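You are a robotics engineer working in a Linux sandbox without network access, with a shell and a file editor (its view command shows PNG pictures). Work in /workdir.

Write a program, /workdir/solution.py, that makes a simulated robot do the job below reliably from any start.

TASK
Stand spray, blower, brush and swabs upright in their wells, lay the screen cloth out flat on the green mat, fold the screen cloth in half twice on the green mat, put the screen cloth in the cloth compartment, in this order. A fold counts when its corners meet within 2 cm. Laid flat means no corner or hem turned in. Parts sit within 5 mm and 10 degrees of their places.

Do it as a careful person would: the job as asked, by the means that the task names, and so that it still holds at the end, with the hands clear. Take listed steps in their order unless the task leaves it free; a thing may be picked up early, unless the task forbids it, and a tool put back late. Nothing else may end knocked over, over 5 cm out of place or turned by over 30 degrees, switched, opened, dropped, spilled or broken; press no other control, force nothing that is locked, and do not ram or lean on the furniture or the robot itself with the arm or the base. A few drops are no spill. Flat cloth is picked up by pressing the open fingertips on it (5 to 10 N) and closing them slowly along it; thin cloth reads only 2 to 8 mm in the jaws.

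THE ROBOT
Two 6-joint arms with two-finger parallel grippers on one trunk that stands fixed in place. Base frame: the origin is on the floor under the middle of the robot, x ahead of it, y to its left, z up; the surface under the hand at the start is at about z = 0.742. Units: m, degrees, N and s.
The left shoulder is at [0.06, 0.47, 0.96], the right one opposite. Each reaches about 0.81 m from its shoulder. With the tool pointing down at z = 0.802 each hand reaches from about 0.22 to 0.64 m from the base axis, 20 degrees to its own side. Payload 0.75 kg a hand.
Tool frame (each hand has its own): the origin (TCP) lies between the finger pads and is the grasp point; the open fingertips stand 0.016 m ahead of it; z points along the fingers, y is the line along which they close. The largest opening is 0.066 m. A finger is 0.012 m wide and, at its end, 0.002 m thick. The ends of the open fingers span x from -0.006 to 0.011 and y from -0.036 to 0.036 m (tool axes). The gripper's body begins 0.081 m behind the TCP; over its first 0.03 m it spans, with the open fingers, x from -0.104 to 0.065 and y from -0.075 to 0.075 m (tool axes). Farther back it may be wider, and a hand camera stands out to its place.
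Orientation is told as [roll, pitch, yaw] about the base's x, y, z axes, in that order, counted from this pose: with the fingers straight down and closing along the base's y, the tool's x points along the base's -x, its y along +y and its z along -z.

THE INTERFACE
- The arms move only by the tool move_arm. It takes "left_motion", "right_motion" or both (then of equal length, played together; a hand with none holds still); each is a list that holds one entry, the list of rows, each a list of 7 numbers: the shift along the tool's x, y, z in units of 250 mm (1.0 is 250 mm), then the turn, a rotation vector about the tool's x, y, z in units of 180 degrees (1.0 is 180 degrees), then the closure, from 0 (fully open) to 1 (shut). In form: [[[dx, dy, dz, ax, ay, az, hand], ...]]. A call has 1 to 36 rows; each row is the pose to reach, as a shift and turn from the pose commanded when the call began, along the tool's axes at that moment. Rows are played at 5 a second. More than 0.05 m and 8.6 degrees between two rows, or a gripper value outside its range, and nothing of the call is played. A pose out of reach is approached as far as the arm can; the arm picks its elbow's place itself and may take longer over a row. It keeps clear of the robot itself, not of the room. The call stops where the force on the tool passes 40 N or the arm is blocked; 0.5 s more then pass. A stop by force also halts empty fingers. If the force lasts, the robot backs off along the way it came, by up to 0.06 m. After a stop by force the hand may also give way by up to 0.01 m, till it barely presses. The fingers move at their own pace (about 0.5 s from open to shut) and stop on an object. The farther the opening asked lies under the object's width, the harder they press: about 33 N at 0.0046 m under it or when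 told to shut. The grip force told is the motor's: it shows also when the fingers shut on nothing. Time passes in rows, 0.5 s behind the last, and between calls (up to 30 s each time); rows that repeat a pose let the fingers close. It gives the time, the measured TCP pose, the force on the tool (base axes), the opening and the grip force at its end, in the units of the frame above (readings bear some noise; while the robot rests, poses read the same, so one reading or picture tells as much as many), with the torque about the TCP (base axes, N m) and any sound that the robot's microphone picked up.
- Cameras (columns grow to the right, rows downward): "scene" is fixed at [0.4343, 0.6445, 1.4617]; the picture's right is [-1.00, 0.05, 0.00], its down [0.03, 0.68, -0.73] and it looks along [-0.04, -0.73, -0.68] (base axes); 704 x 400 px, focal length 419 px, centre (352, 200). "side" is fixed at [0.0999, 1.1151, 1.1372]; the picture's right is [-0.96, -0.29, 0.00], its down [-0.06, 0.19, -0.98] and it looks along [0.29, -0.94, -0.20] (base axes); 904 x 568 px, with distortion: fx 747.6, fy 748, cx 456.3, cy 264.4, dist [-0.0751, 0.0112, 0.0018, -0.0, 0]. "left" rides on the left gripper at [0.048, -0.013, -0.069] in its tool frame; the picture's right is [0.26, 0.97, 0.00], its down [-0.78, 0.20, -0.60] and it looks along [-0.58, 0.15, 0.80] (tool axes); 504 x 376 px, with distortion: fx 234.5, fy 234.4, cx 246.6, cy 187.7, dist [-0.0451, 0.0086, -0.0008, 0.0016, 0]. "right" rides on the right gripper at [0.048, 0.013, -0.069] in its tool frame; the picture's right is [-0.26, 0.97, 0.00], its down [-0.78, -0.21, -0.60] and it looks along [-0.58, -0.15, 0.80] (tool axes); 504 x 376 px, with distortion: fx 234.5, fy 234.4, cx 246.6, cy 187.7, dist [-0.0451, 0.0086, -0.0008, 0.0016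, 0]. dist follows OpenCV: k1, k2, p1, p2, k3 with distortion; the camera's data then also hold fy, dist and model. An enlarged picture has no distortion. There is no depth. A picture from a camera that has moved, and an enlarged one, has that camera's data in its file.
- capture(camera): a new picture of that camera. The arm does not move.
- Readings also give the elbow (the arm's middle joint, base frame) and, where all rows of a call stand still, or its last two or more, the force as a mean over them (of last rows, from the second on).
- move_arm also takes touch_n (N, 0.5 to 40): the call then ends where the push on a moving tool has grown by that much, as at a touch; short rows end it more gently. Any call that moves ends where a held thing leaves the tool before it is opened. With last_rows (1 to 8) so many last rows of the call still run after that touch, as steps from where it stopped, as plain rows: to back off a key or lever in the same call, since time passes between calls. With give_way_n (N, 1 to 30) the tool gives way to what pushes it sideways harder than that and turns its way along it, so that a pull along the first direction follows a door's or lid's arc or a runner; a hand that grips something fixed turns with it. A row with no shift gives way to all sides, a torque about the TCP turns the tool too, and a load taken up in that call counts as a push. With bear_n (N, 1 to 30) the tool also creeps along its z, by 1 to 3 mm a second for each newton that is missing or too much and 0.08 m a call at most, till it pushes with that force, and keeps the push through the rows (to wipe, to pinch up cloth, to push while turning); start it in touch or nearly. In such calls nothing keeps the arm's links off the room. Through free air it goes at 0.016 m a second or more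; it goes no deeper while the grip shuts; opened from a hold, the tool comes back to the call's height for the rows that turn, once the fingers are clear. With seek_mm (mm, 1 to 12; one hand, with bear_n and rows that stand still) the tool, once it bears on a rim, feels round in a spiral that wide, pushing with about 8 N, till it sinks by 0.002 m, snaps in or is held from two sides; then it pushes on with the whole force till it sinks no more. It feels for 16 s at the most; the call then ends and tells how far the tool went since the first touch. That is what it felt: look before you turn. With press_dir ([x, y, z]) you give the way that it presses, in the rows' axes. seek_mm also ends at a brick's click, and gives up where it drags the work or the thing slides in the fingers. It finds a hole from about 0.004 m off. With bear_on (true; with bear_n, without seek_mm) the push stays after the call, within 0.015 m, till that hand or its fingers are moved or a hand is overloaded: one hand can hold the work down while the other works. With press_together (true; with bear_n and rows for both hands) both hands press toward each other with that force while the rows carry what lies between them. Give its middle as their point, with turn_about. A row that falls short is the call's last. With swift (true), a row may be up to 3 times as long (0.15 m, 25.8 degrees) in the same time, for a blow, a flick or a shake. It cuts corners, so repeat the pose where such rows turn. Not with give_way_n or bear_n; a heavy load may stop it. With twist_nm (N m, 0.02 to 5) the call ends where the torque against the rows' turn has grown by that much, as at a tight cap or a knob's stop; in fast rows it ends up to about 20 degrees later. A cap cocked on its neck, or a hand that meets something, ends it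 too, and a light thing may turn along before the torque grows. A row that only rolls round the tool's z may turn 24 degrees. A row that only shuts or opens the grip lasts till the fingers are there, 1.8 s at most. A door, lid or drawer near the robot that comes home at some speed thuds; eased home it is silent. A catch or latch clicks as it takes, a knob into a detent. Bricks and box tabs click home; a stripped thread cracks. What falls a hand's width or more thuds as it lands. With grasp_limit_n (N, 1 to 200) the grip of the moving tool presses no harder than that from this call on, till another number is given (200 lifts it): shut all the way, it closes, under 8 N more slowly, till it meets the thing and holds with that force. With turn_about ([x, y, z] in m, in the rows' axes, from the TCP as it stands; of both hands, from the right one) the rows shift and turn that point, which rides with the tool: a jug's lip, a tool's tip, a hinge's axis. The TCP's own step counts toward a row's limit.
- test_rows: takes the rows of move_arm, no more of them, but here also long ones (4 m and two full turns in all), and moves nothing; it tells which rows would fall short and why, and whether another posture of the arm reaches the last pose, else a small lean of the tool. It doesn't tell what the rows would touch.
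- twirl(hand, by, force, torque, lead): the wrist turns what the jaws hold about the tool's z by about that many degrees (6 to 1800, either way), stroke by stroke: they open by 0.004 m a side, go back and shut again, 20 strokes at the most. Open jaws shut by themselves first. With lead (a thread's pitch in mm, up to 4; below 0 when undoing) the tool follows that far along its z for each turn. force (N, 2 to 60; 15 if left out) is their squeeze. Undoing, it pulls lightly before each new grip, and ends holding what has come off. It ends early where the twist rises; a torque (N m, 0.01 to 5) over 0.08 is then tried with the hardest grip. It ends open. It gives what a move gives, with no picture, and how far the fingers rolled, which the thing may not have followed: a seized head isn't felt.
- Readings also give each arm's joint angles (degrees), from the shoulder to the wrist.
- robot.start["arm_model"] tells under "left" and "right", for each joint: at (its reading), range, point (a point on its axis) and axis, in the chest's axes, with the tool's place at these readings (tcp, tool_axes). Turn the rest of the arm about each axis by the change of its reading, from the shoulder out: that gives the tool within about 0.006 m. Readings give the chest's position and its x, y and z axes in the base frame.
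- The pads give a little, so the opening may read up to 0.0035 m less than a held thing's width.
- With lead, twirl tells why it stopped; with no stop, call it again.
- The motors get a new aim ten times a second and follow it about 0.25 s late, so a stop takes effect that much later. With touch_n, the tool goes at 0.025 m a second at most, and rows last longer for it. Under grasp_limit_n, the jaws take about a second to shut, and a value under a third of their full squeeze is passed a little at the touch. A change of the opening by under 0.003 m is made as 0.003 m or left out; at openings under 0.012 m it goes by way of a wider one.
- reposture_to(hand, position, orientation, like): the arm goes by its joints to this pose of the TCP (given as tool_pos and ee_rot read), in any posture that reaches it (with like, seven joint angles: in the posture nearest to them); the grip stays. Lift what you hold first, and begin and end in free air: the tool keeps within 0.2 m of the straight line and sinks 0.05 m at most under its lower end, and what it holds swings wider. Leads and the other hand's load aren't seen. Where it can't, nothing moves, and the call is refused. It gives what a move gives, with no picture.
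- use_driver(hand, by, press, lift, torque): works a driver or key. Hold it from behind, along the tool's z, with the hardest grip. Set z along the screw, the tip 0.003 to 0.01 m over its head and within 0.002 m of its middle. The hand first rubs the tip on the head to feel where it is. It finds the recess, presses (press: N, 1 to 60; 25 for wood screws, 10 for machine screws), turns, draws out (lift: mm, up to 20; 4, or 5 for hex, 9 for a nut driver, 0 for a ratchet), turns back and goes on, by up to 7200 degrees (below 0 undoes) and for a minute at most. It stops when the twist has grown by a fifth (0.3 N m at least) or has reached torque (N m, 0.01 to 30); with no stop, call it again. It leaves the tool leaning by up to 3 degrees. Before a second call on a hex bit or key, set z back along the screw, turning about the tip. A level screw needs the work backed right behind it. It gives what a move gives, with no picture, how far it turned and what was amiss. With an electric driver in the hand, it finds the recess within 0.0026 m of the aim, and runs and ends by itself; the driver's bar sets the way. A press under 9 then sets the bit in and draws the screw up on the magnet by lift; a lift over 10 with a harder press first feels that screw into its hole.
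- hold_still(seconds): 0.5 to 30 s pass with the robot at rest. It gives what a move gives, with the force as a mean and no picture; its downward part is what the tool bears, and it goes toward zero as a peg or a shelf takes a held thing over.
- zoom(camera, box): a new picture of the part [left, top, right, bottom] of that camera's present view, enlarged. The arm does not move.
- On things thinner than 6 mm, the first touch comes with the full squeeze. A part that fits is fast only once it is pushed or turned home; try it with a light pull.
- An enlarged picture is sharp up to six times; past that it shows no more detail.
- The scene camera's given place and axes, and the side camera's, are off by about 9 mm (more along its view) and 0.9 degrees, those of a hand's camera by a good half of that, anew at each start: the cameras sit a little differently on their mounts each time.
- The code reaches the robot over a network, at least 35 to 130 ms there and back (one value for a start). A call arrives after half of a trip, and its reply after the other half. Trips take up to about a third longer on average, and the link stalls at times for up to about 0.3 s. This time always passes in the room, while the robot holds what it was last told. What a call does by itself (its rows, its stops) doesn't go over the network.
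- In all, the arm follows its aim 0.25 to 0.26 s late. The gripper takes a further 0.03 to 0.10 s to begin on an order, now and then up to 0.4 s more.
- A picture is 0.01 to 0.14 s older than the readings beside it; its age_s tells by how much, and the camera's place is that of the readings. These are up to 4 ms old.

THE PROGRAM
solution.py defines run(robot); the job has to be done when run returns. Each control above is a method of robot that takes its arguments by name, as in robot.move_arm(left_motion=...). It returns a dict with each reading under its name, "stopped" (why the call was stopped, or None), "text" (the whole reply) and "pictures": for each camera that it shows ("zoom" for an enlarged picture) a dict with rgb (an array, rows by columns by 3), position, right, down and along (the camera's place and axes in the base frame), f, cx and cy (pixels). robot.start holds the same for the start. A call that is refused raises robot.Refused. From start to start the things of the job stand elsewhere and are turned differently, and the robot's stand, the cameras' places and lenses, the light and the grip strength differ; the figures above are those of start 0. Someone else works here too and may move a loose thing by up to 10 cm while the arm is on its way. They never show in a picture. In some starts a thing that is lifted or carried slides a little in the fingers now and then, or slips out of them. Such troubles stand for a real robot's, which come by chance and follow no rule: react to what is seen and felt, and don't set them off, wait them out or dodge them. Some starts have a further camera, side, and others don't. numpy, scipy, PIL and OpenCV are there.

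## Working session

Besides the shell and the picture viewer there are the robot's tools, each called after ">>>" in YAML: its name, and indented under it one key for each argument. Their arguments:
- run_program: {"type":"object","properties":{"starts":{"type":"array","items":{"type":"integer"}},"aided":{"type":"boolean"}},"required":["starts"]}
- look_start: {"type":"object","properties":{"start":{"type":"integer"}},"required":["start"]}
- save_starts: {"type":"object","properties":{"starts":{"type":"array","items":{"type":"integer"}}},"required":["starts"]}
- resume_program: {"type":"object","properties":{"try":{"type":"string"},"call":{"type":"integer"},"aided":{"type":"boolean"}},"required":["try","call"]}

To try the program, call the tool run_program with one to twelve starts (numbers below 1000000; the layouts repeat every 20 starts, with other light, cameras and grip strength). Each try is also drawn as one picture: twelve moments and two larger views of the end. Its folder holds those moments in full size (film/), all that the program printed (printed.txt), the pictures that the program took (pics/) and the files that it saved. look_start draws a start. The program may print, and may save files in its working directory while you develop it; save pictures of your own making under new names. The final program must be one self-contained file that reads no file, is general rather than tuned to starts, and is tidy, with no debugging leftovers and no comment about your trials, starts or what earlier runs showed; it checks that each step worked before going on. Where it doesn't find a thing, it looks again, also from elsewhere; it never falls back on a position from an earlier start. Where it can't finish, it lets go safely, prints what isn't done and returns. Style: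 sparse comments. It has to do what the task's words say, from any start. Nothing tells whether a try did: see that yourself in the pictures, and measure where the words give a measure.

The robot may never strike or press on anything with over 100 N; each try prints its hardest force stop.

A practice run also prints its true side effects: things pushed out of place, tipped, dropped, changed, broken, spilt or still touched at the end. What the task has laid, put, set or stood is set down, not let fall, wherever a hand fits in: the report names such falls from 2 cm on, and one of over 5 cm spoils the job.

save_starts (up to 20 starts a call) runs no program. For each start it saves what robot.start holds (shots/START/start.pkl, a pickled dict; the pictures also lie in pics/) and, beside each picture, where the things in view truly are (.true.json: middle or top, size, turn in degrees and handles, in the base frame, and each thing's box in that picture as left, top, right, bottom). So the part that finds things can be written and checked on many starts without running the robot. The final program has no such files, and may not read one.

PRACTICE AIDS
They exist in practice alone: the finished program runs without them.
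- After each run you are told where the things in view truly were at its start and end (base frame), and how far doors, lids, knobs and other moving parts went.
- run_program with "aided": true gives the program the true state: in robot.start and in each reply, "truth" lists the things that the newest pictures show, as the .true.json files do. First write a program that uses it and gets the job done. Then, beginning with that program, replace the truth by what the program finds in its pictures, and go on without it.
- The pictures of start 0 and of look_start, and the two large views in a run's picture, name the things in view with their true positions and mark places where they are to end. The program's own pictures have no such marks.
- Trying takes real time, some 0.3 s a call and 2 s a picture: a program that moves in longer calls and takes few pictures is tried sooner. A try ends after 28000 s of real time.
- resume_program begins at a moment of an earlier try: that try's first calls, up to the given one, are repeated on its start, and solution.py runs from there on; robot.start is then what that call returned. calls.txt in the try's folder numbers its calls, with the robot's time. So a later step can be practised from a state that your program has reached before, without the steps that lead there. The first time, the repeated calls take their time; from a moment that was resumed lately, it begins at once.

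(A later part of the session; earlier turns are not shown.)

```bash
cd /workdir; cat src/h_spread.py src/z_run.py; cat dev/x40.py
```

```text
# ---------------------------------------------------------------- spreading the cloth

# The fingertips' x from the mat's middle and their height as the cloth hangs and as it is laid.
# It touches down on a shallow slope, so that its lower end trails and is not folded under.
AWAY = [(-0.1, 0.3), (-0.2, 0.262), (-0.06, 0.185), (0.085, 0.05), (0.115, 0.012)]
HOME = [(0.07, 0.285), (0.16, 0.25), (0.075, 0.203), (-0.06, 0.07)]
HOME_END = -0.1


def spans_hem(*holds):
    """Whether two holds are corners that lie a whole hem apart."""
    return all(isinstance(hold, Vertex) for hold in holds) and -0.02 < norm(holds[0].point - holds[1].point) - CLOTH < 0.016


class Lay:
    """The way of both hands as they hang the cloth up between them and lay it on the mat."""

    def __init__(self, mat, steps, y=0.022):
        self.frame, self.steps = Rectangle(mat.point([0, y]), mat.yaw, mat.size), steps
        self.way = unit(self.frame.axes[0] * (steps[-1][0] - steps[1][0]))

    def points(self, side, span):
        return [at(self.frame.point([x, SIGN[side] * span / 2]), MAT_Z + height) for x, height in self.steps]

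    def poses(self, arm, yaw, span):
        """The poses of one hand, with the yaw nearest to this one that it can have in them all."""
        for change in sorted(range(-180, 180, 15), key=abs):
            poses = [arm.reach(point, yaw + change, ahead=TIP) for point in self.points(arm.side, span)]
            if all(poses):
                return poses
        raise Lost


class Spreader:
    """Works the cloth out of its heap until it lies flat on the mat."""

    def __init__(self, fingers, mat):
        self.fingers, self.rig, self.mat = fingers, fingers.rig, mat
        self.around, self.trail, self.just_set, self.lays = mat.point([-0.1, 0.22]), None, False, 0
        self.away, self.home = Lay(mat, AWAY, -mat.centre[1]), Lay(mat, HOME)

    def look(self):
        sheet = see_cloth(self.rig, self.around, [side for side in HANDS if side not in self.fingers.holding()])
        self.around = sheet.centre
        note("look", self.rig, sheet)
        return sheet

    def hanging(self, side):
        """How far the cloth hangs down from this hand, as the other hand sees it from low down."""
        rig, tip, watcher = self.rig, self.fingers.tip(side), self.rig.arms[other_than(side)]
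        out = watcher.outward(tip)
        rig.move(speed=0.22, **{watcher.side: (at(watcher.shoulder[:2] + 0.32 * towards(out), 0.86), facing(out, 28))})
        view, (aside, drop) = rig.look(watcher.side), np.mgrid[-0.08:0.08:0.003, 0.1:0.38:0.003]
        points = tip + aside[..., None] * at(towards(out + 90), 0) - drop[..., None] * UP
        parts = blobs(sample(yellowness(view), view.project(points), 0) > 0.5, 30)
        length = drop[parts[0]].max() + 0.005 if parts else 0.2
        log("hanging", round(length, 3), "true", round(tip[2] - true_corners(rig)[:, 2].min(), 3))
        return np.clip(length, 0.2, 0.365)

    def track(self, side, length=0.37):
        """The fingertips' places as one hand hangs the cloth up and draws it out."""
        top, end = np.array([0.45, -0.13 * SIGN[side]]), np.array([0.33, 0.305 * SIGN[side]])
        steps = (0, 0.41), (0, min(0.41, length + 0.012)), (0.33, length - 0.06), (0.93, 0.035), (1, 0.016)
        return [at(top + (end - top) * part, MAT_Z + height) for part, height in steps]

    def draw_out(self, sheet, corner):
        """Hangs the cloth up by a corner, or else by its middle, and draws it out. Gives whether it could."""
        if corner:
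            spots, inward = corner.spots(), corner.inward
        else:
            depth = cv2.distanceTransform(sheet.mask.astype(np.uint8), cv2.DIST_L2, 3)
            middle = sheet.grid.xy[np.unravel_index(depth.argmax(), depth.shape)]
            spots, inward = [(0, middle, way) for way in towards(np.arange(0, 180, 30)).T], None
        spot, choices = spots[0][1], []
        for side in HANDS:
            track = self.track(side)
            turn = 0 if inward is None else wrap(bearing(track[0] - track[-1]) - bearing(inward))
            keys = [(at(spot, 0.9), 0), (at((spot + track[0][:2]) / 2, 1.1), turn / 2)] + [(key, turn) for key in track]
            choices += [(side, grip, keys) for grip in self.fingers.grips(side, spots, keys)]
        if not choices:
            return False
        fingers, (side, grip, keys) = self.fingers, min(choices, key=lambda choice: choice[1].cost)
        self.lays = 0
        self.rig.park(other_than(side))
        fingers.pinch(sheet if corner else None, {side: grip}, height=0.002 if corner else 0.012)
        yaw = self.rig.arms[side].yaw(grip.pose)
        route, yaw = [fingers.pose(side, key, yaw + turn) for key, turn in keys[:3]], yaw + keys[-1][1]
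        for _ in range(2):
            self.around, self.trail = self.mat.point([-0.05, 0.12]), None
            fingers.carry(0.19, **{side: route})
            length = self.hanging(side)
            track = self.track(side, length)
            fingers.carry(0.17, **{side: [fingers.pose(side, key, yaw) for key in track[1:]]})
            self.trail = unit((track[0] - track[-1])[:2])
            self.around = track[-1][:2] + 0.6 * length * self.trail
            if length < 1.12 * CLOTH or self.widen(side):
                break
            self.rig.park(other_than(side))
            route = [fingers.pose(side, key, yaw) for key in (at(self.around, 1.1), track[0])]
        return True

    def swing(self, poses, turn, lay):
        """The routes that lift both hands from these poses, take them round by the turn and on through the lay."""
        half, routes = (tip_of(poses["left"]) - tip_of(poses["right"])) / 2, {}
        for side, arm in self.rig.arms.items():
            lifted = arm.above(poses[side], 0.06)
            rest = lay.poses(arm, arm.yaw(lifted) + turn, 2 * norm(half))
            position, axes = arm.line(lifted, rest[0], 2)[0]
            bulge = SIGN[side] * (1 - np.cos(np.radians(turn / 2))) * yawed(turn / 2) @ half
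            routes[side] = [lifted, arm.reach(position + bulge, arm.yaw((position, axes))) or (position, axes)] + rest
        return routes

    def pair_up(self, options, turn, lay):
        """The best grips with which the arms stay apart, or None. A hand without options keeps its hold."""
        arms = self.rig.arms
        for pair in sorted(itertools.product(*options.values()), key=lambda pair: sum(grip.cost for grip in pair))[:10]:
            grips = dict(zip(options, pair))
            poses = {side: grips[side].pose if side in grips else arm.goal for side, arm in arms.items()}
            with contextlib.suppress(Lost):
                routes = {side: [arms[side].above(poses[side], 0.12 * (side in grips)), poses[side]] + route
                          for side, route in self.swing(poses, turn, lay).items()}
                if self.rig.gaps(self.rig.paths(routes, 0.4)).min() > 0.006:
                    return grips
        return None

    def plan_lay(self, left, right, lay, held=None):
        """The cost, the grips and the turn that bring two holds on the cloth side by side; or None."""
        line = left.point - right.point
        turn, options = wrap(lay.frame.yaw + 90 - bearing(line)), {}
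        for side, spots in ("left", left.spots(-line)), ("right", right.spots(line)):
            if side != held:
                keys = [(point, turn) for point in lay.points(side, norm(line) - INSET)]
                options[side] = line[1] > -0.05 and self.fingers.grips(side, spots, keys)
                if not options[side]:
                    return None
        grips = self.pair_up(options, turn, lay)
        return grips and (abs(turn) / 60 + sum(grip.cost for grip in grips.values()), grips, turn)

    def hang_and_lay(self, turn, lay):
        """Hangs what both hands hold up between them at the first step, pulls it taut and carries it through the others."""
        fingers, arms = self.fingers, self.rig.arms
        self.around, self.trail = lay.frame.point([-0.02, 0]), None
        span = norm(fingers.tip("left") - fingers.tip("right"))
        routes = self.swing({side: arm.goal for side, arm in arms.items()}, turn, lay)
        fingers.carry(0.17, **{side: route[:3] for side, route in routes.items()})
        for _ in range(2):
            self.rig.press("right", 2, rows=15, way=-at(lay.frame.axes[1], 0))
            span, before = norm(fingers.tip("left") - fingers.tip("right")) - 0.002, span
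            if span < before + 0.035:
                break
        log("span", span, [arm.gap for arm in arms.values()])
        note("hung", self.rig)
        routes = {side: lay.poses(arms[side], arms[side].yaw(route[-1]), span) for side, route in routes.items()}
        fingers.carry(0.17, **{side: route[1:2] for side, route in routes.items()})
        fingers.carry(0.14, **{side: route[2:] for side, route in routes.items()})
        self.trail = -lay.way

    def set_flat(self):
        """Ends a lay towards the robot: the hem is set down pointing ahead, and the pleats are pulled open."""
        frame, way, routes = self.home.frame, self.home.way, {}
        for side, arm in self.rig.arms.items():
            spot = frame.point([HOME_END, frame.local(tip_of(arm.goal))[1]])
            axes = facing(frame.yaw + 90 + 180 * round((arm.yaw(arm.goal) - frame.yaw - 90) / 180))
            for pitch in range(30, -1, -3):
                routes[side] = [pitched(tipped(at(spot - way * back, MAT_Z + height), axes), way, degrees)
                                for back, height, degrees in ((0, 0.037, pitch), (0.02, 0.009, pitch), (0.02, 0.006, -4))]
                if all(map(arm.can, routes[side])):
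                    break
            else:
                raise Lost
        self.fingers.carry(0.07, **routes)
        self.fingers.rub({side: 0.065 * way + 0.009 * SIGN[side] * frame.axes[1] for side in HANDS},
                         np.minimum(np.arange(1, 11) / 5, 1) * PINCH, 4)
        self.just_set = True

    def pull_straight(self, sheet):
        """Slides the far corners out until the sides have their full length. Gives whether they were slack."""
        axes, poses, shifts = self.home.frame.axes, {}, {}
        near, far = ({side: sheet.nearest(sheet.centre + 0.2 * (way * axes[0] + SIGN[side] * axes[1])) for side in HANDS}
                     for way in (-1, 1))
        hem = near["left"].point - near["right"].point
        ahead = -left_of(unit(hem))
        slack = {side: near[side].point + (CLOTH + 2 * HALO) * ahead - far[side].point for side in HANDS}
        log("slack", norm(hem), slack)
        if abs(norm(hem) - CLOTH) > 0.02 or not 0.012 < max(map(norm, slack.values())) < 0.1:
            return False
        for side, arm in self.rig.arms.items():
            spot, shifts[side] = far[side].tip + 0.035 * unit(sheet.centre - far[side].tip), slack[side] + 0.012 * ahead
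            end = arm.level(at(spot + shifts[side], CLOTH_Z), arm.outward(spot))
            if end is None:
                return False
            poses[side] = tipped(at(spot, CLOTH_Z), end[1])
        self.fingers.approach(None, poses, 0.015, 0.002)
        self.fingers.rub(shifts, [0.015] * 10, 3)
        return True

    def lag(self, sheet, point):
        """How far a point lies from the end that hung lowest. That end is a true corner, and not a fold."""
        return np.inf if self.trail is None else (sheet.outline @ self.trail).max() - point @ self.trail

    def lay_by_best(self, sheet, pairs, held=None):
        """Lays the cloth by the best of these pairs of holds, given as (cost, left one, right one)."""
        def plans():
            for cost, left, right in sorted(pairs, key=lambda pair: pair[0])[:60]:
                last = spans_hem(left, right) and (sheet.centre - right.point) @ left_of(left.point - right.point) < 0
                lay = self.home if last else self.away
                plan = self.plan_lay(left, right, lay, held)
                if plan:
                    log("  plan", round(cost + plan[0], 2), round(cost, 2), [(type(h).__name__, h.point, round(float(h.flaw), 2)) for h in (left, right)], "turn", round(plan[2]), last)
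                    yield cost + plan[0], *plan[1:], lay

        plan = min(itertools.islice(plans(), 6), key=lambda plan: plan[0], default=None)
        if plan is None:
            return False
        _, grips, turn, lay = plan
        self.fingers.pinch(sheet, grips)
        self.hang_and_lay(turn, lay)
        self.lays = self.lays + 1 if lay is self.away and not held else 0
        if lay is self.home:
            self.set_flat()
        return True

    def lay_by_hem(self, sheet, least=0.53):
        """Lays the cloth by two holds that seem to lie on one hem, if there are such and it is spread at least so far."""
        spread, pairs = sheet.area / CLOTH ** 2, []
        for left, right in itertools.permutations(sheet.holds() if spread > least else (), 2):
            line, ends = left.point - right.point, [hold for hold in (left, right) if isinstance(hold, Vertex)]
            if not (spans_hem(left, right) if len(ends) == 2 else 0.17 < norm(line) < CLOTH - 0.03 and self.lays < 3):
                continue
            trailing = any(self.lag(sheet, hold.point) < 0.065 for hold in (ends if spread > 0.68 else (left, right)))
            if trailing or spread > 0.76:
                sag = sheet.gap_to(np.linspace(left.point, right.point, 12)[2:-2]).max()
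                if sag < 0.03:
                    cost = 2 * (left.flaw + right.flaw) + sag / 0.012 + abs(CLOTH - norm(line)) / 0.04 - trailing
                    pairs.append((cost, left, right))
        return self.lay_by_best(sheet, pairs)

    def widen(self, held):
        """With a corner in hand, lays the cloth by a hem near the opposite corner, which bares a whole hem."""
        sheet, anchor = self.look(), Hold(self.fingers.tip(held)[:2])
        reach = norm(sheet.outline - anchor.point)
        log("widen", held, reach.max())
        pairs = []
        for hold in sheet.holds(0.015) if reach.max() > 1.06 * CLOTH else ():
            way = hold.point - sheet.outline[reach.argmax()]
            if abs(norm(way) - 0.095) < 0.035 and isinstance(hold, Hold):
                cost = abs(norm(way) - 0.09) / 0.02 + 2 * hold.flaw - norm(hold.point - anchor.point) / 0.03
                pairs.append((cost, *(anchor, hold)[::SIGN[held]]))
        if not self.lay_by_best(sheet, pairs, held):
            return False
        self.fingers.release(*HANDS)
        self.lay_by_hem(self.look(), 0.42)
        return True

    def step(self, sheet):
        """One move that brings the cloth nearer to lying flat. After misses it tries other holds."""
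        misses, just_set, self.just_set = self.fingers.misses, self.just_set, False
        if just_set and sheet.area > 0.76 * CLOTH ** 2 and self.pull_straight(sheet):
            return
        if misses < 2 and self.lay_by_hem(sheet):
            return
        if self.trail is None:
            corners = [(v.flaw - 4 * norm(v.point - sheet.centre), v) for v in sheet.vertices if v.flaw < CLEAN]
        else:
            corners = [(v.flaw + self.lag(sheet, v.tip) / 0.025, v) for v in sheet.vertices if self.lag(sheet, v.tip) < 0.06]
        corners = [v for _, v in sorted(corners, key=lambda corner: corner[0])][max(0, misses - 1):]
        log("draw", self.trail, misses, [(v.point, round(v.flaw, 2)) for v in corners])
        any(self.draw_out(sheet, corner) for corner in corners + [None])
# ---------------------------------------------------------------- the job

def withdraw(rig):
    rig.lift(*HANDS, height=TRAVEL_Z)
    rig.park()


def run(robot):
    rig, items, packer, folder = Rig(robot), kit(), None, None
    try:
        mat = calibrate(rig)
        packer = Packer(rig, mat, items)
        packer.find_case()
        for item in items:
            packer.pack(item)
        packer.heap = packer.heap[:0]
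        withdraw(rig)
        folder = Folder(Fingers(rig, packer.obstacles(None)), mat, packer)
        folder.work()
        print("The kit is packed.")
    except Exception as trouble:
        log(traceback.format_exc())
        undone = [f"stand the {item.name} in its well" for item in items if not item.packed]
        undone += CLOTH_STEPS[folder.done if folder else 0:]
        print(f"Stopped: {str(trouble) or type(trouble).__name__}. Not done: {', '.join(undone)}.")
        if packer and packer.held:
            packer.set_down(packer.loose()[0])
        elif folder:
            folder.fingers.put_down()
    withdraw(rig)
def run(robot):
  global FOLD_SCOOP
  try:
    rig, th = adopt(robot, '/workdir/runs/078_start72/items.ckpt', 371); mat = th['mat']; P = packer_of(rig, th)
    D = folder_of(rig, mat, P, (.40, -.09)); v = variant(); FOLD_SCOOP = [(.036, 3), (.056, 5), (.046, 0), (.03, 3)][v]
    D.fold_second(D.look()); D.fingers.put_down(); p = D.look(); log(p.misfit(HALF, HALF), p.box.size); log(D.stow(p))
  except Exception: log(traceback.format_exc())
```

```bash
cd /workdir; cat src/b_arms.py
```

```text
# ---------------------------------------------------------------- arms

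JOINTS = [0, 1, 3, 4, 5, 6]
# How far each joint trails its aim, by friction and by droop: a fixed part and a part per N m.
FRICTION = np.radians([[0.17, 0.50, 0.48, 0.17, 0.24, 0.20], [0, 0.10, 0, 0, 0, 0]])
DROOP = np.radians([[0, 0.25, 0, 0, 0, 0], [0, 0.17, 0.11, 0.7, 0.38, 0]])
# Error terms of an arm: joint zeros, sag per N m, stand shift, camera shift, camera turn.
ERROR_MEAN = np.r_[np.zeros(6), np.radians([0, 0.04, 0.13, 0, -0.3, 0]), np.zeros(9)]
ERROR_SPREAD = np.r_[np.radians([1, 1, 1, 3, 1.5, 3]), np.radians([0.01, 0.03, 0.05, 0.3, 0.2, 0.1]),
                     [0.003] * 3, [0.005] * 3, np.radians([0.5] * 3)]

# Balls that fit closely around a hand: x, y, z in its tool frame, and the radius.
HAND_HULL = np.array([(-0.088, 0, -0.115, 0.033), (-0.05, 0, -0.125, 0.035), (0.05, 0, -0.08, 0.03), (0, 0, -0.125, 0.055),
                      (0, -0.05, -0.1, 0.035), (0, 0.05, -0.1, 0.035), (0, 0, -0.17, 0.045), (0, 0, -0.2, 0.045),
                      (0, -0.03, -0.05, 0.025), (0, 0.03, -0.05, 0.025), (0, 0, -0.005, 0.035)])


class Arm:
    """Kinematics of one arm, with the errors between its readings and its true pose."""

    def __init__(self, side, start):
        model = start["arm_model"][side]
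        chest, chest_axes = np.array(start["chest position"]), np.array(start["chest axes"]).T
        self.side = side
        self.zero = np.radians(model["at"])[JOINTS]
        self.limits = np.radians(model["range"])[JOINTS]
        self.pivots = chest + np.array(model["point"])[JOINTS] @ chest_axes.T
        self.hinges = unit(np.array(model["axis"])[JOINTS] @ chest_axes.T)
        u, _, v = np.linalg.svd(chest_axes @ np.array(model["tool_axes"]).T)
        self.home = (chest + chest_axes @ model["tcp"], u @ v)
        self.shoulder = self.pivots[1]
        self.hand_length = norm(self.home[0] - self.pivots[4])
        self.links = norm(np.diff(self.pivots[[1, 2, 4]], axis=0))
        self.span = self.links.sum()
        upper, lower = unit(np.diff(self.pivots[[1, 2, 4]], axis=0))
        self.straight_elbow = self.zero[2] - np.arccos(upper @ lower)
        position, axes = View(start["pictures"][side]).told
        tcp = np.array(start[side + "_tool_pos"])
        self.mount = (self.home[1].T @ (position - tcp), self.home[1].T @ axes)
        self.errors = ERROR_MEAN.copy()
        self.joints = self.zero.copy()
        self.read(start)
        self.wanted = self.joints.copy()
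        self.aim = self.forward(self.joints)[:2]
        self.aim_known = False
        self.goal = self.pose
        self.closure = float(np.clip(1 - self.gap / JAW, 0, 1))

    def forward(self, joints):
        turn, shift, pivots, hinges = np.eye(3), np.zeros(3), [], []
        for pivot, hinge, angle in zip(self.pivots, self.hinges, joints - self.zero):
            pivots.append(turn @ pivot + shift)
            hinges.append(turn @ hinge)
            step = rotation(hinge * angle)
            shift = shift + turn @ (pivot - step @ pivot)
            turn = turn @ step
        return turn @ self.home[0] + shift, turn @ self.home[1], np.array(pivots), np.array(hinges)

    def inverse(self, position, axes, joints):
        stretch = position - self.hand_length * axes[:, 2] - self.shoulder
        position = position - unit(stretch) * max(0.0, norm(stretch) - self.span + 0.001)
        for _ in range(25):
            p, r, pivots, hinges = self.forward(joints)
            miss = np.r_[position - p, turn_between(r, axes)]
            if norm(miss) < 2e-5:
                break
            jacobian = np.vstack([np.cross(hinges, p - pivots).T, hinges.T])
            step = np.linalg.solve(jacobian.T @ jacobian + 1e-5 * np.eye(6), jacobian.T @ miss)
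            joints = joints + step * min(1.0, 0.3 / norm(step))
            joints[2] = max(joints[2], self.straight_elbow + 0.05)
        return joints

    def torques(self, joints):
        tcp, axes, pivots, hinges = self.forward(joints)
        centres = np.array([pivots[0], *((pivots[1:5] + pivots[2:6]) / 2), tcp - axes @ [0.01, 0, 0.095]])
        weights = -9.81 * np.outer([0, 0.8, 0.35, 0.4, 0.12, 0.55], UP)
        return np.array([np.cross(centres[j:] - pivots[j], weights[j:]).sum(0) @ hinges[j] for j in range(6)])

    def servo_aim(self, joints, way):
        """The joint aim that brings the arm to these joints when it moves this way (-1 to 1 for each)."""
        load = self.torques(joints)
        return joints - DROOP[0] - DROOP[1] * load + way * (FRICTION[0] + FRICTION[1] * abs(load))

    def true_pose(self, joints, errors=None, torques=None):
        errors = self.errors if errors is None else errors
        torques = self.torques(joints) if torques is None else torques
        position, axes = self.forward(joints + errors[:6] + errors[6:12] * torques)[:2]
        return position + errors[12:15], axes

    def joints_for(self, pose, seed):
        """The joint readings at which the tool truly has this pose, or comes near it with the elbow still bent."""
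        stretch = pose[0] - self.hand_length * pose[1][:, 2] - self.shoulder
        position = pose[0] - self.errors[12:15] - unit(stretch) * max(0.0, norm(stretch) - self.span + 0.01)
        joints = self.inverse(position, pose[1], seed + self.errors[:6]) - self.errors[:6]
        return joints - self.errors[6:12] * self.torques(joints)

    def camera(self, tool, errors=None):
        errors = self.errors if errors is None else errors
        return (tool[0] + tool[1] @ (self.mount[0] + errors[15:18]),
                tool[1] @ rotation(errors[18:21]) @ self.mount[1])

    def joints_of(self, view):
        axes = view.told[1] @ self.mount[1].T
        return self.inverse(view.told[0] - axes @ self.mount[0], axes, self.joints)

    def read(self, reply):
        axes = Rotation.from_euler("xyz", reply[self.side + "_ee_rot"], degrees=True).as_matrix() @ POINTING_DOWN
        rough = np.radians(reply[self.side + "_joint angles"])[JOINTS]
        self.joints = self.inverse(np.array(reply[self.side + "_tool_pos"]), axes, rough)
        self.gap = reply[self.side + "_finger_gap"]

    @property
    def pose(self):
        return self.true_pose(self.joints)

    def outward(self, point):
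        return bearing(np.asarray(point)[:2] - self.shoulder[:2])

    def can(self, pose):
        """Whether the pose is in reach, clear of the joints' ends and of a straight wrist."""
        position, axes = pose
        stretch = position - self.hand_length * axes[:, 2] - self.shoulder
        if not 0.19 < norm(stretch) < self.span - 0.014:
            return False
        upper = self.upper_arm(stretch)
        forearm = unit(stretch - upper)
        hinge = unit(np.cross(forearm, axes[:, 2]))
        return (unit(upper)[2] > np.sin(np.radians(11)) and hinge @ np.cross(UP, unit(at(stretch, 0))) > -0.5
                and hinge @ axes[:, 1] > -0.93 and np.cos(np.radians(119)) < forearm @ axes[:, 2] < np.cos(np.radians(20)))

    def upper_arm(self, stretch):
        """From the shoulder to the elbow, when the wrist is this far from the shoulder."""
        length, (upper, lower) = norm(stretch), self.links
        angle = np.arcsin(stretch[2] / length) + np.arccos(min(1.0, (upper ** 2 + length ** 2 - lower ** 2) / (2 * upper * length)))
        return upper * (unit(at(stretch, 0)) * np.cos(angle) + UP * np.sin(angle))

    def hull(self, pose):
        """Centres and radii of balls around the hand and the forearm."""
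        wrist = pose[0] - self.hand_length * pose[1][:, 2]
        forearm = np.linspace(wrist, self.shoulder + self.upper_arm(wrist - self.shoulder), 7)
        return np.r_[pose[0] + HAND_HULL[:, :3] @ pose[1].T, forearm], np.r_[HAND_HULL[:, 3], np.full(7, 0.04)]

    def reach(self, point, yaw=None, least=0, most=70, ahead=0.0):
        """The pose at a point that leans outward no more than it has to, or None."""
        out = self.outward(point)
        for lean in np.arange(least, most + 0.1, 2):
            axes = facing(out, lean, 0 if yaw is None else yaw - out)
            if self.can((point - ahead * axes[:, 2], axes)):
                return point - ahead * axes[:, 2], axes
        return None

    def level(self, point, yaw):
        """The most upright pose that has both fingertips at the height of the point, or None."""
        for lean in sorted(range(-30, 41, 2), key=abs):
            axes = facing(yaw, lean)
            if self.can((point - TIP * axes[:, 2], axes)):
                return point - TIP * axes[:, 2], axes
        return None

    def bulk(self):
        """Balls, as (centre, radius), that enclose the arm and the hand."""
        tcp, axes = self.pose
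        joints = self.forward(self.joints + self.errors[:6])[2][[1, 2, 4]]
        chain = np.vstack([self.shoulder - 0.1 * UP, joints, tcp - 0.12 * axes[:, 2]])
        balls = [(p, 0.07) for a, b in zip(chain, chain[1:]) for p in np.linspace(a, b, 6)]
        return balls + [(tcp + axes @ [x, 0, z], radius) for x, z, radius in (
            (-0.05, -0.13, 0.1), (0.02, -0.11, 0.09), (0.06, -0.075, 0.045), (0, -0.055, 0.03 + self.gap / 2),
            (0, -0.025, 0.02 + self.gap / 2), (0, 0.003, 0.015 + self.gap / 2))]

    def above(self, pose, height):
        """A pose higher up with the same yaw."""
        return self.reach(pose[0] + height * UP, self.yaw(pose)) or (pose[0] + height * UP, pose[1])

    def yaw(self, pose):
        return bearing(-(rotation(-tilt_of(pose)) @ pose[1])[:, 0])

    def blend(self, a, b, part):
        """Orientation between two poses; the roll goes the way round that the wrist allows."""
        def split(pose):
            out = self.outward(pose[0])
            return np.r_[tilt_of(pose), out + wrap(self.yaw(pose) - out)]
        mixed = split(a) * (1 - part) + split(b) * part
        return rotation(mixed[:3]) @ facing(mixed[3])

    def line(self, start, end, count):
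        return [(start[0] + (end[0] - start[0]) * k / count, self.blend(start, end, k / count))
                for k in range(1, count + 1)]

    def rows_needed(self, start, end, speed):
        path = [start] + self.line(start, end, 4)
        turn = sum(norm(turn_between(a[1], b[1])) for a, b in zip(path, path[1:]))
        return max(1, int(np.ceil(max(norm(end[0] - start[0]) / (speed / 5), np.degrees(turn) / 6.5))))


class Rig:
    """The robot, moved and looked through in true coordinates."""

    def __init__(self, robot):
        self.robot = robot
        self.arms = {side: Arm(side, robot.start) for side in HANDS}
        self.scene = View(robot.start["pictures"]["scene"]).told
        self.reply = robot.start

    def take(self, reply):
        self.reply = reply
        for arm in self.arms.values():
            arm.read(reply)
        return reply

    def send(self, plans, **options):
        """Plays lists of (joint aims, closure). Gives the reason of a stop, or None."""
        rows = {side: [(*self.arms[side].forward(q)[:2], closure) for q, closure in plan]
                for side, plan in plans.items()}
        last = {side: self.arms[side].aim for side in plans}
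        steps = []
        for row in zip(*rows.values()):
            row = dict(zip(rows, row))
            turns = {side: turn_between(last[side][1], row[side][1]) for side in row}
            longest = max(max(norm(row[s][0] - last[s][0]) / 0.049, norm(turns[s]) / 0.147) for s in row)
            parts = 1 + int(longest / (3 if options.get("swift") else 1))
            for part in np.arange(1, parts + 1) / parts:
                steps.append({s: (last[s][0] + (row[s][0] - last[s][0]) * part,
                                  rotation(turns[s] * part) @ last[s][1], row[s][2]) for s in row})
            last = row
        for chunk in np.array_split(np.arange(len(steps)), -(-len(steps) // 36)):
            motions = {}
            for side in plans:
                origin, axes = self.arms[side].aim
                motions[side + "_motion"] = [[
                    [*map(float, axes.T @ (p - origin) / 0.25), *map(float, axes.T @ turn_between(axes, r) / np.pi),
                     float(np.clip(closure, 0, 1))] for p, r, closure in (steps[k][side] for k in chunk)]]
            stopped = self.take(self.robot.move_arm(**motions, **options))["stopped"]
            for side in plans:
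                arm = self.arms[side]
                arm.aim, arm.closure = steps[chunk[-1]][side][:2], steps[chunk[-1]][side][2]
                if stopped:
                    arm.aim, arm.goal, arm.wanted = arm.forward(arm.joints)[:2], arm.pose, arm.joints
                    arm.aim_known = False
            if stopped:
                return stopped
        return None

    def follow(self, paths, closures=None, relax=True, **options):
        """Follows equally long lists of true poses, leading each joint by its friction."""
        plans = {}
        for side, path in paths.items():
            arm = self.arms[side]
            joints, ways = [arm.wanted], [np.zeros(6)]
            for pose in path:
                joints.append(arm.joints_for(pose, joints[-1]))
                ways.append(np.clip(ways[-1] + (joints[-1] - joints[-2]) / np.radians(0.3), -1, 1))
            shut = np.broadcast_to((closures or {}).get(side, arm.closure), len(path))
            plans[side] = [(arm.servo_aim(q, way), c) for q, way, c in zip(joints[1:], ways[1:], shut)]
            if relax:
                plans[side] += [plans[side][-1]] * 2 + [(arm.servo_aim(joints[-1], 0), shut[-1])]
            arm.goal, arm.wanted = path[-1], joints[-1]
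        return self.send(plans, **options)

    def paths(self, routes, speed):
        """The rows along straight lines through equally long lists of poses."""
        paths = {side: route[:1] for side, route in routes.items()}
        for leg in list(zip(*routes.values()))[1:]:
            count = max(self.arms[side].rows_needed(paths[side][-1], end, speed) for side, end in zip(routes, leg))
            for side, end in zip(routes, leg):
                paths[side] += self.arms[side].line(paths[side][-1], end, count)
        return paths

    def gaps(self, paths):
        """The room between the two arms in each row."""
        gaps = []
        for row in zip(*paths.values()):
            (a, a_radii), (b, b_radii) = (arm.hull(dict(zip(paths, row)).get(side, arm.goal)) for side, arm in self.arms.items())
            gaps.append((norm(a[:, None] - b) - a_radii[:, None] - b_radii).min())
        return np.array(gaps)

    def move(self, speed=0.17, closures=None, relax=True, close=False, **routes):
        """Goes in straight lines through a pose, or a list of poses, for each hand given. They may only meet if close."""
        routes = {side: route if isinstance(route, list) else [route] for side, route in routes.items()}
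        paths = self.paths({side: [self.arms[side].goal] + route for side, route in routes.items()}, speed)
        gaps = self.gaps(paths)
        if gaps.min() < min(0.0, gaps[0]) - 0.004 and not close:
            log("TOO NEAR", gaps.round(3))
            return "the arms would meet"
        for side in routes:
            arm = self.arms[side]
            if not arm.aim_known and arm.goal[0][2] > TABLE_Z + 0.04:
                self.synchronise(side)
        stopped = self.follow({side: path[1:] for side, path in paths.items()}, closures, relax)
        for side in routes:
            arm = self.arms[side]
            if abs(arm.wanted - arm.joints).max() > np.radians(2.5) or norm(arm.pose[0] - arm.goal[0]) > 0.009:
                arm.aim_known = False
        return stopped

    def settle(self, *sides, within=0.0012):
        """Nudges the joints until the tools are at their goals."""
        extra = {side: np.zeros(6) for side in sides}
        for side in sides:
            if not self.arms[side].aim_known and self.arms[side].goal[0][2] > TABLE_Z + 0.04:
                self.synchronise(side)
        for _ in range(4):
            plans = {}
            for side in sides:
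                arm = self.arms[side]
                miss = arm.wanted - arm.joints
                if norm(arm.pose[0] - arm.goal[0]) > within or norm(miss) > np.radians(1.0):
                    extra[side] = np.where(extra[side] * miss > 0, extra[side], 0) + 0.7 * miss.clip(-0.02, 0.02)
                    push = arm.servo_aim(arm.wanted + extra[side], 0.9 * np.tanh(miss / np.radians(0.04)))
                    plans[side] = [(push, arm.closure)] * 3 + [(arm.servo_aim(arm.wanted, 0), arm.closure)]
            if not plans or self.send(plans):
                return

    def home_in(self, side, poses):
        """Goes through poses that lie close together, adding at each what the joints fell short by before."""
        arm, way, extra = self.arms[side], np.zeros(6), np.zeros(6)
        for pose in poses:
            joints = arm.joints_for(pose, arm.wanted)
            way = np.clip(way + (joints - arm.wanted) / np.radians(0.3), -1, 1)
            arm.goal, arm.wanted = pose, joints
            if self.send({side: [(arm.servo_aim(joints + extra, way), arm.closure)] * 2}):
                raise Lost
            extra += 0.7 * (joints - arm.joints).clip(-0.01, 0.01)
            log("  home", ((arm.pose[0] - pose[0]) * 1000).round(1), np.degrees(arm.joints - joints).round(2))

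    def synchronise(self, side):
        """Makes the controller's aim known again; only in free air."""
        arm = self.arms[side]
        position, axes = arm.forward(arm.servo_aim(arm.wanted, 0))[:2]
        angles = Rotation.from_matrix(axes @ POINTING_DOWN).as_euler("xyz", degrees=True)
        like = np.zeros(7)
        like[JOINTS] = np.degrees(arm.wanted)
        try:
            self.take(self.robot.reposture_to(hand=side, position=position.tolist(), orientation=angles.tolist(),
                                              like=like.tolist()))
            arm.aim, arm.aim_known = (position, axes), True
        except self.robot.Refused:
            pass

    def jaws(self, openings, rows=2, **options):
        """Sets the opening, in metres, of each hand given."""
        plans = {}
        for side, opening in openings.items():
            arm = self.arms[side]
            still = arm.inverse(*arm.aim, arm.wanted)
            plans[side] = [(still, closure) for closure in np.linspace(arm.closure, 1 - opening / JAW, rows + 1)[1:]]
        return self.send(plans, **options)

    def press(self, side, force, opening=None, rows=3, way=-UP, **options):
        """Bears with a force, straight down unless told otherwise, and may close the fingers meanwhile."""
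        arm = self.arms[side]
        opening = JAW * (1 - arm.closure) if opening is None else opening
        aim = arm.aim
        stopped = self.jaws({side: opening}, rows, bear_n=force, press_dir=(way @ aim[1]).tolist(), **options)
        if not stopped:
            arm.aim = (aim[0] + way * (way @ (arm.forward(arm.joints)[0] - aim[0])), aim[1])
        arm.goal, arm.wanted, arm.aim_known = arm.pose, arm.joints, False
        return stopped

    def look(self, camera, box=None):
        if box is None:
            view = View(self.robot.capture(camera=camera)["pictures"][camera])
        else:
            view = View(self.robot.zoom(camera=camera, box=[int(v) for v in box])["pictures"]["zoom"])
        view.camera, view.tool = camera, None
        view.balls = [ball for side in HANDS if side != camera for ball in self.arms[side].bulk()]
        if camera == "scene":
            view.position, view.axes = self.scene
        else:
            arm = self.arms[camera]
            view.joints, view.gap = arm.joints_of(view), arm.gap
            view.tool = arm.true_pose(view.joints)
            view.position, view.axes = arm.camera(view.tool)
        return view

    def look_at(self, camera, points, margin=1.15):
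        """An enlarged picture that takes in these points."""
        frame = View(self.robot.start["pictures"][camera])
        pose = self.scene if camera == "scene" else self.arms[camera].camera(self.arms[camera].pose)
        pixels = np.clip(frame.project(points, pose), 0, frame.size)
        low, high = pixels.min(0), pixels.max(0)
        half = frame.size / 2 * np.clip(((high - low) * margin / frame.size).max(), 1 / 6, 1)
        middle = np.clip((low + high) / 2, half, frame.size - half)
        if half[0] > 0.45 * frame.size[0]:
            return self.look(camera)
        return self.look(camera, np.round(np.r_[middle - half, middle + half]))

    def lift(self, *sides, height=0.87):
        """Raises those hands straight up that are lower than this."""
        low = {side: self.arms[side].goal for side in sides if self.arms[side].goal[0][2] < height - 0.01}
        if low:
            self.move(relax=False, **{side: [(pose[0] + 0.03 * UP, pose[1]), self.arms[side].above(pose, max(height - pose[0][2], 0.03))]
                                      for side, pose in low.items()})

    def vantage(self, side, target, distance):
        """A pose from which the hand's camera sees the target between the open fingers."""
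        arm = self.arms[side]
        for lean in range(0, 62, 3):
            axes = facing(arm.outward(target), lean)
            pose = (target - axes @ (arm.mount[0] + distance * unit([-0.42, 0, 1])), axes)
            if arm.can(pose):
                return pose
        return self.parked(side)

    def parked(self, side):
        arm = self.arms[side]
        out = 12.0 if side == "left" else 0.0
        return at(arm.shoulder[:2] + 0.27 * towards(out), 1.03), facing(out)

    def park(self, *sides):
        self.move(speed=0.22, **{side: self.parked(side) for side in sides or HANDS})
```

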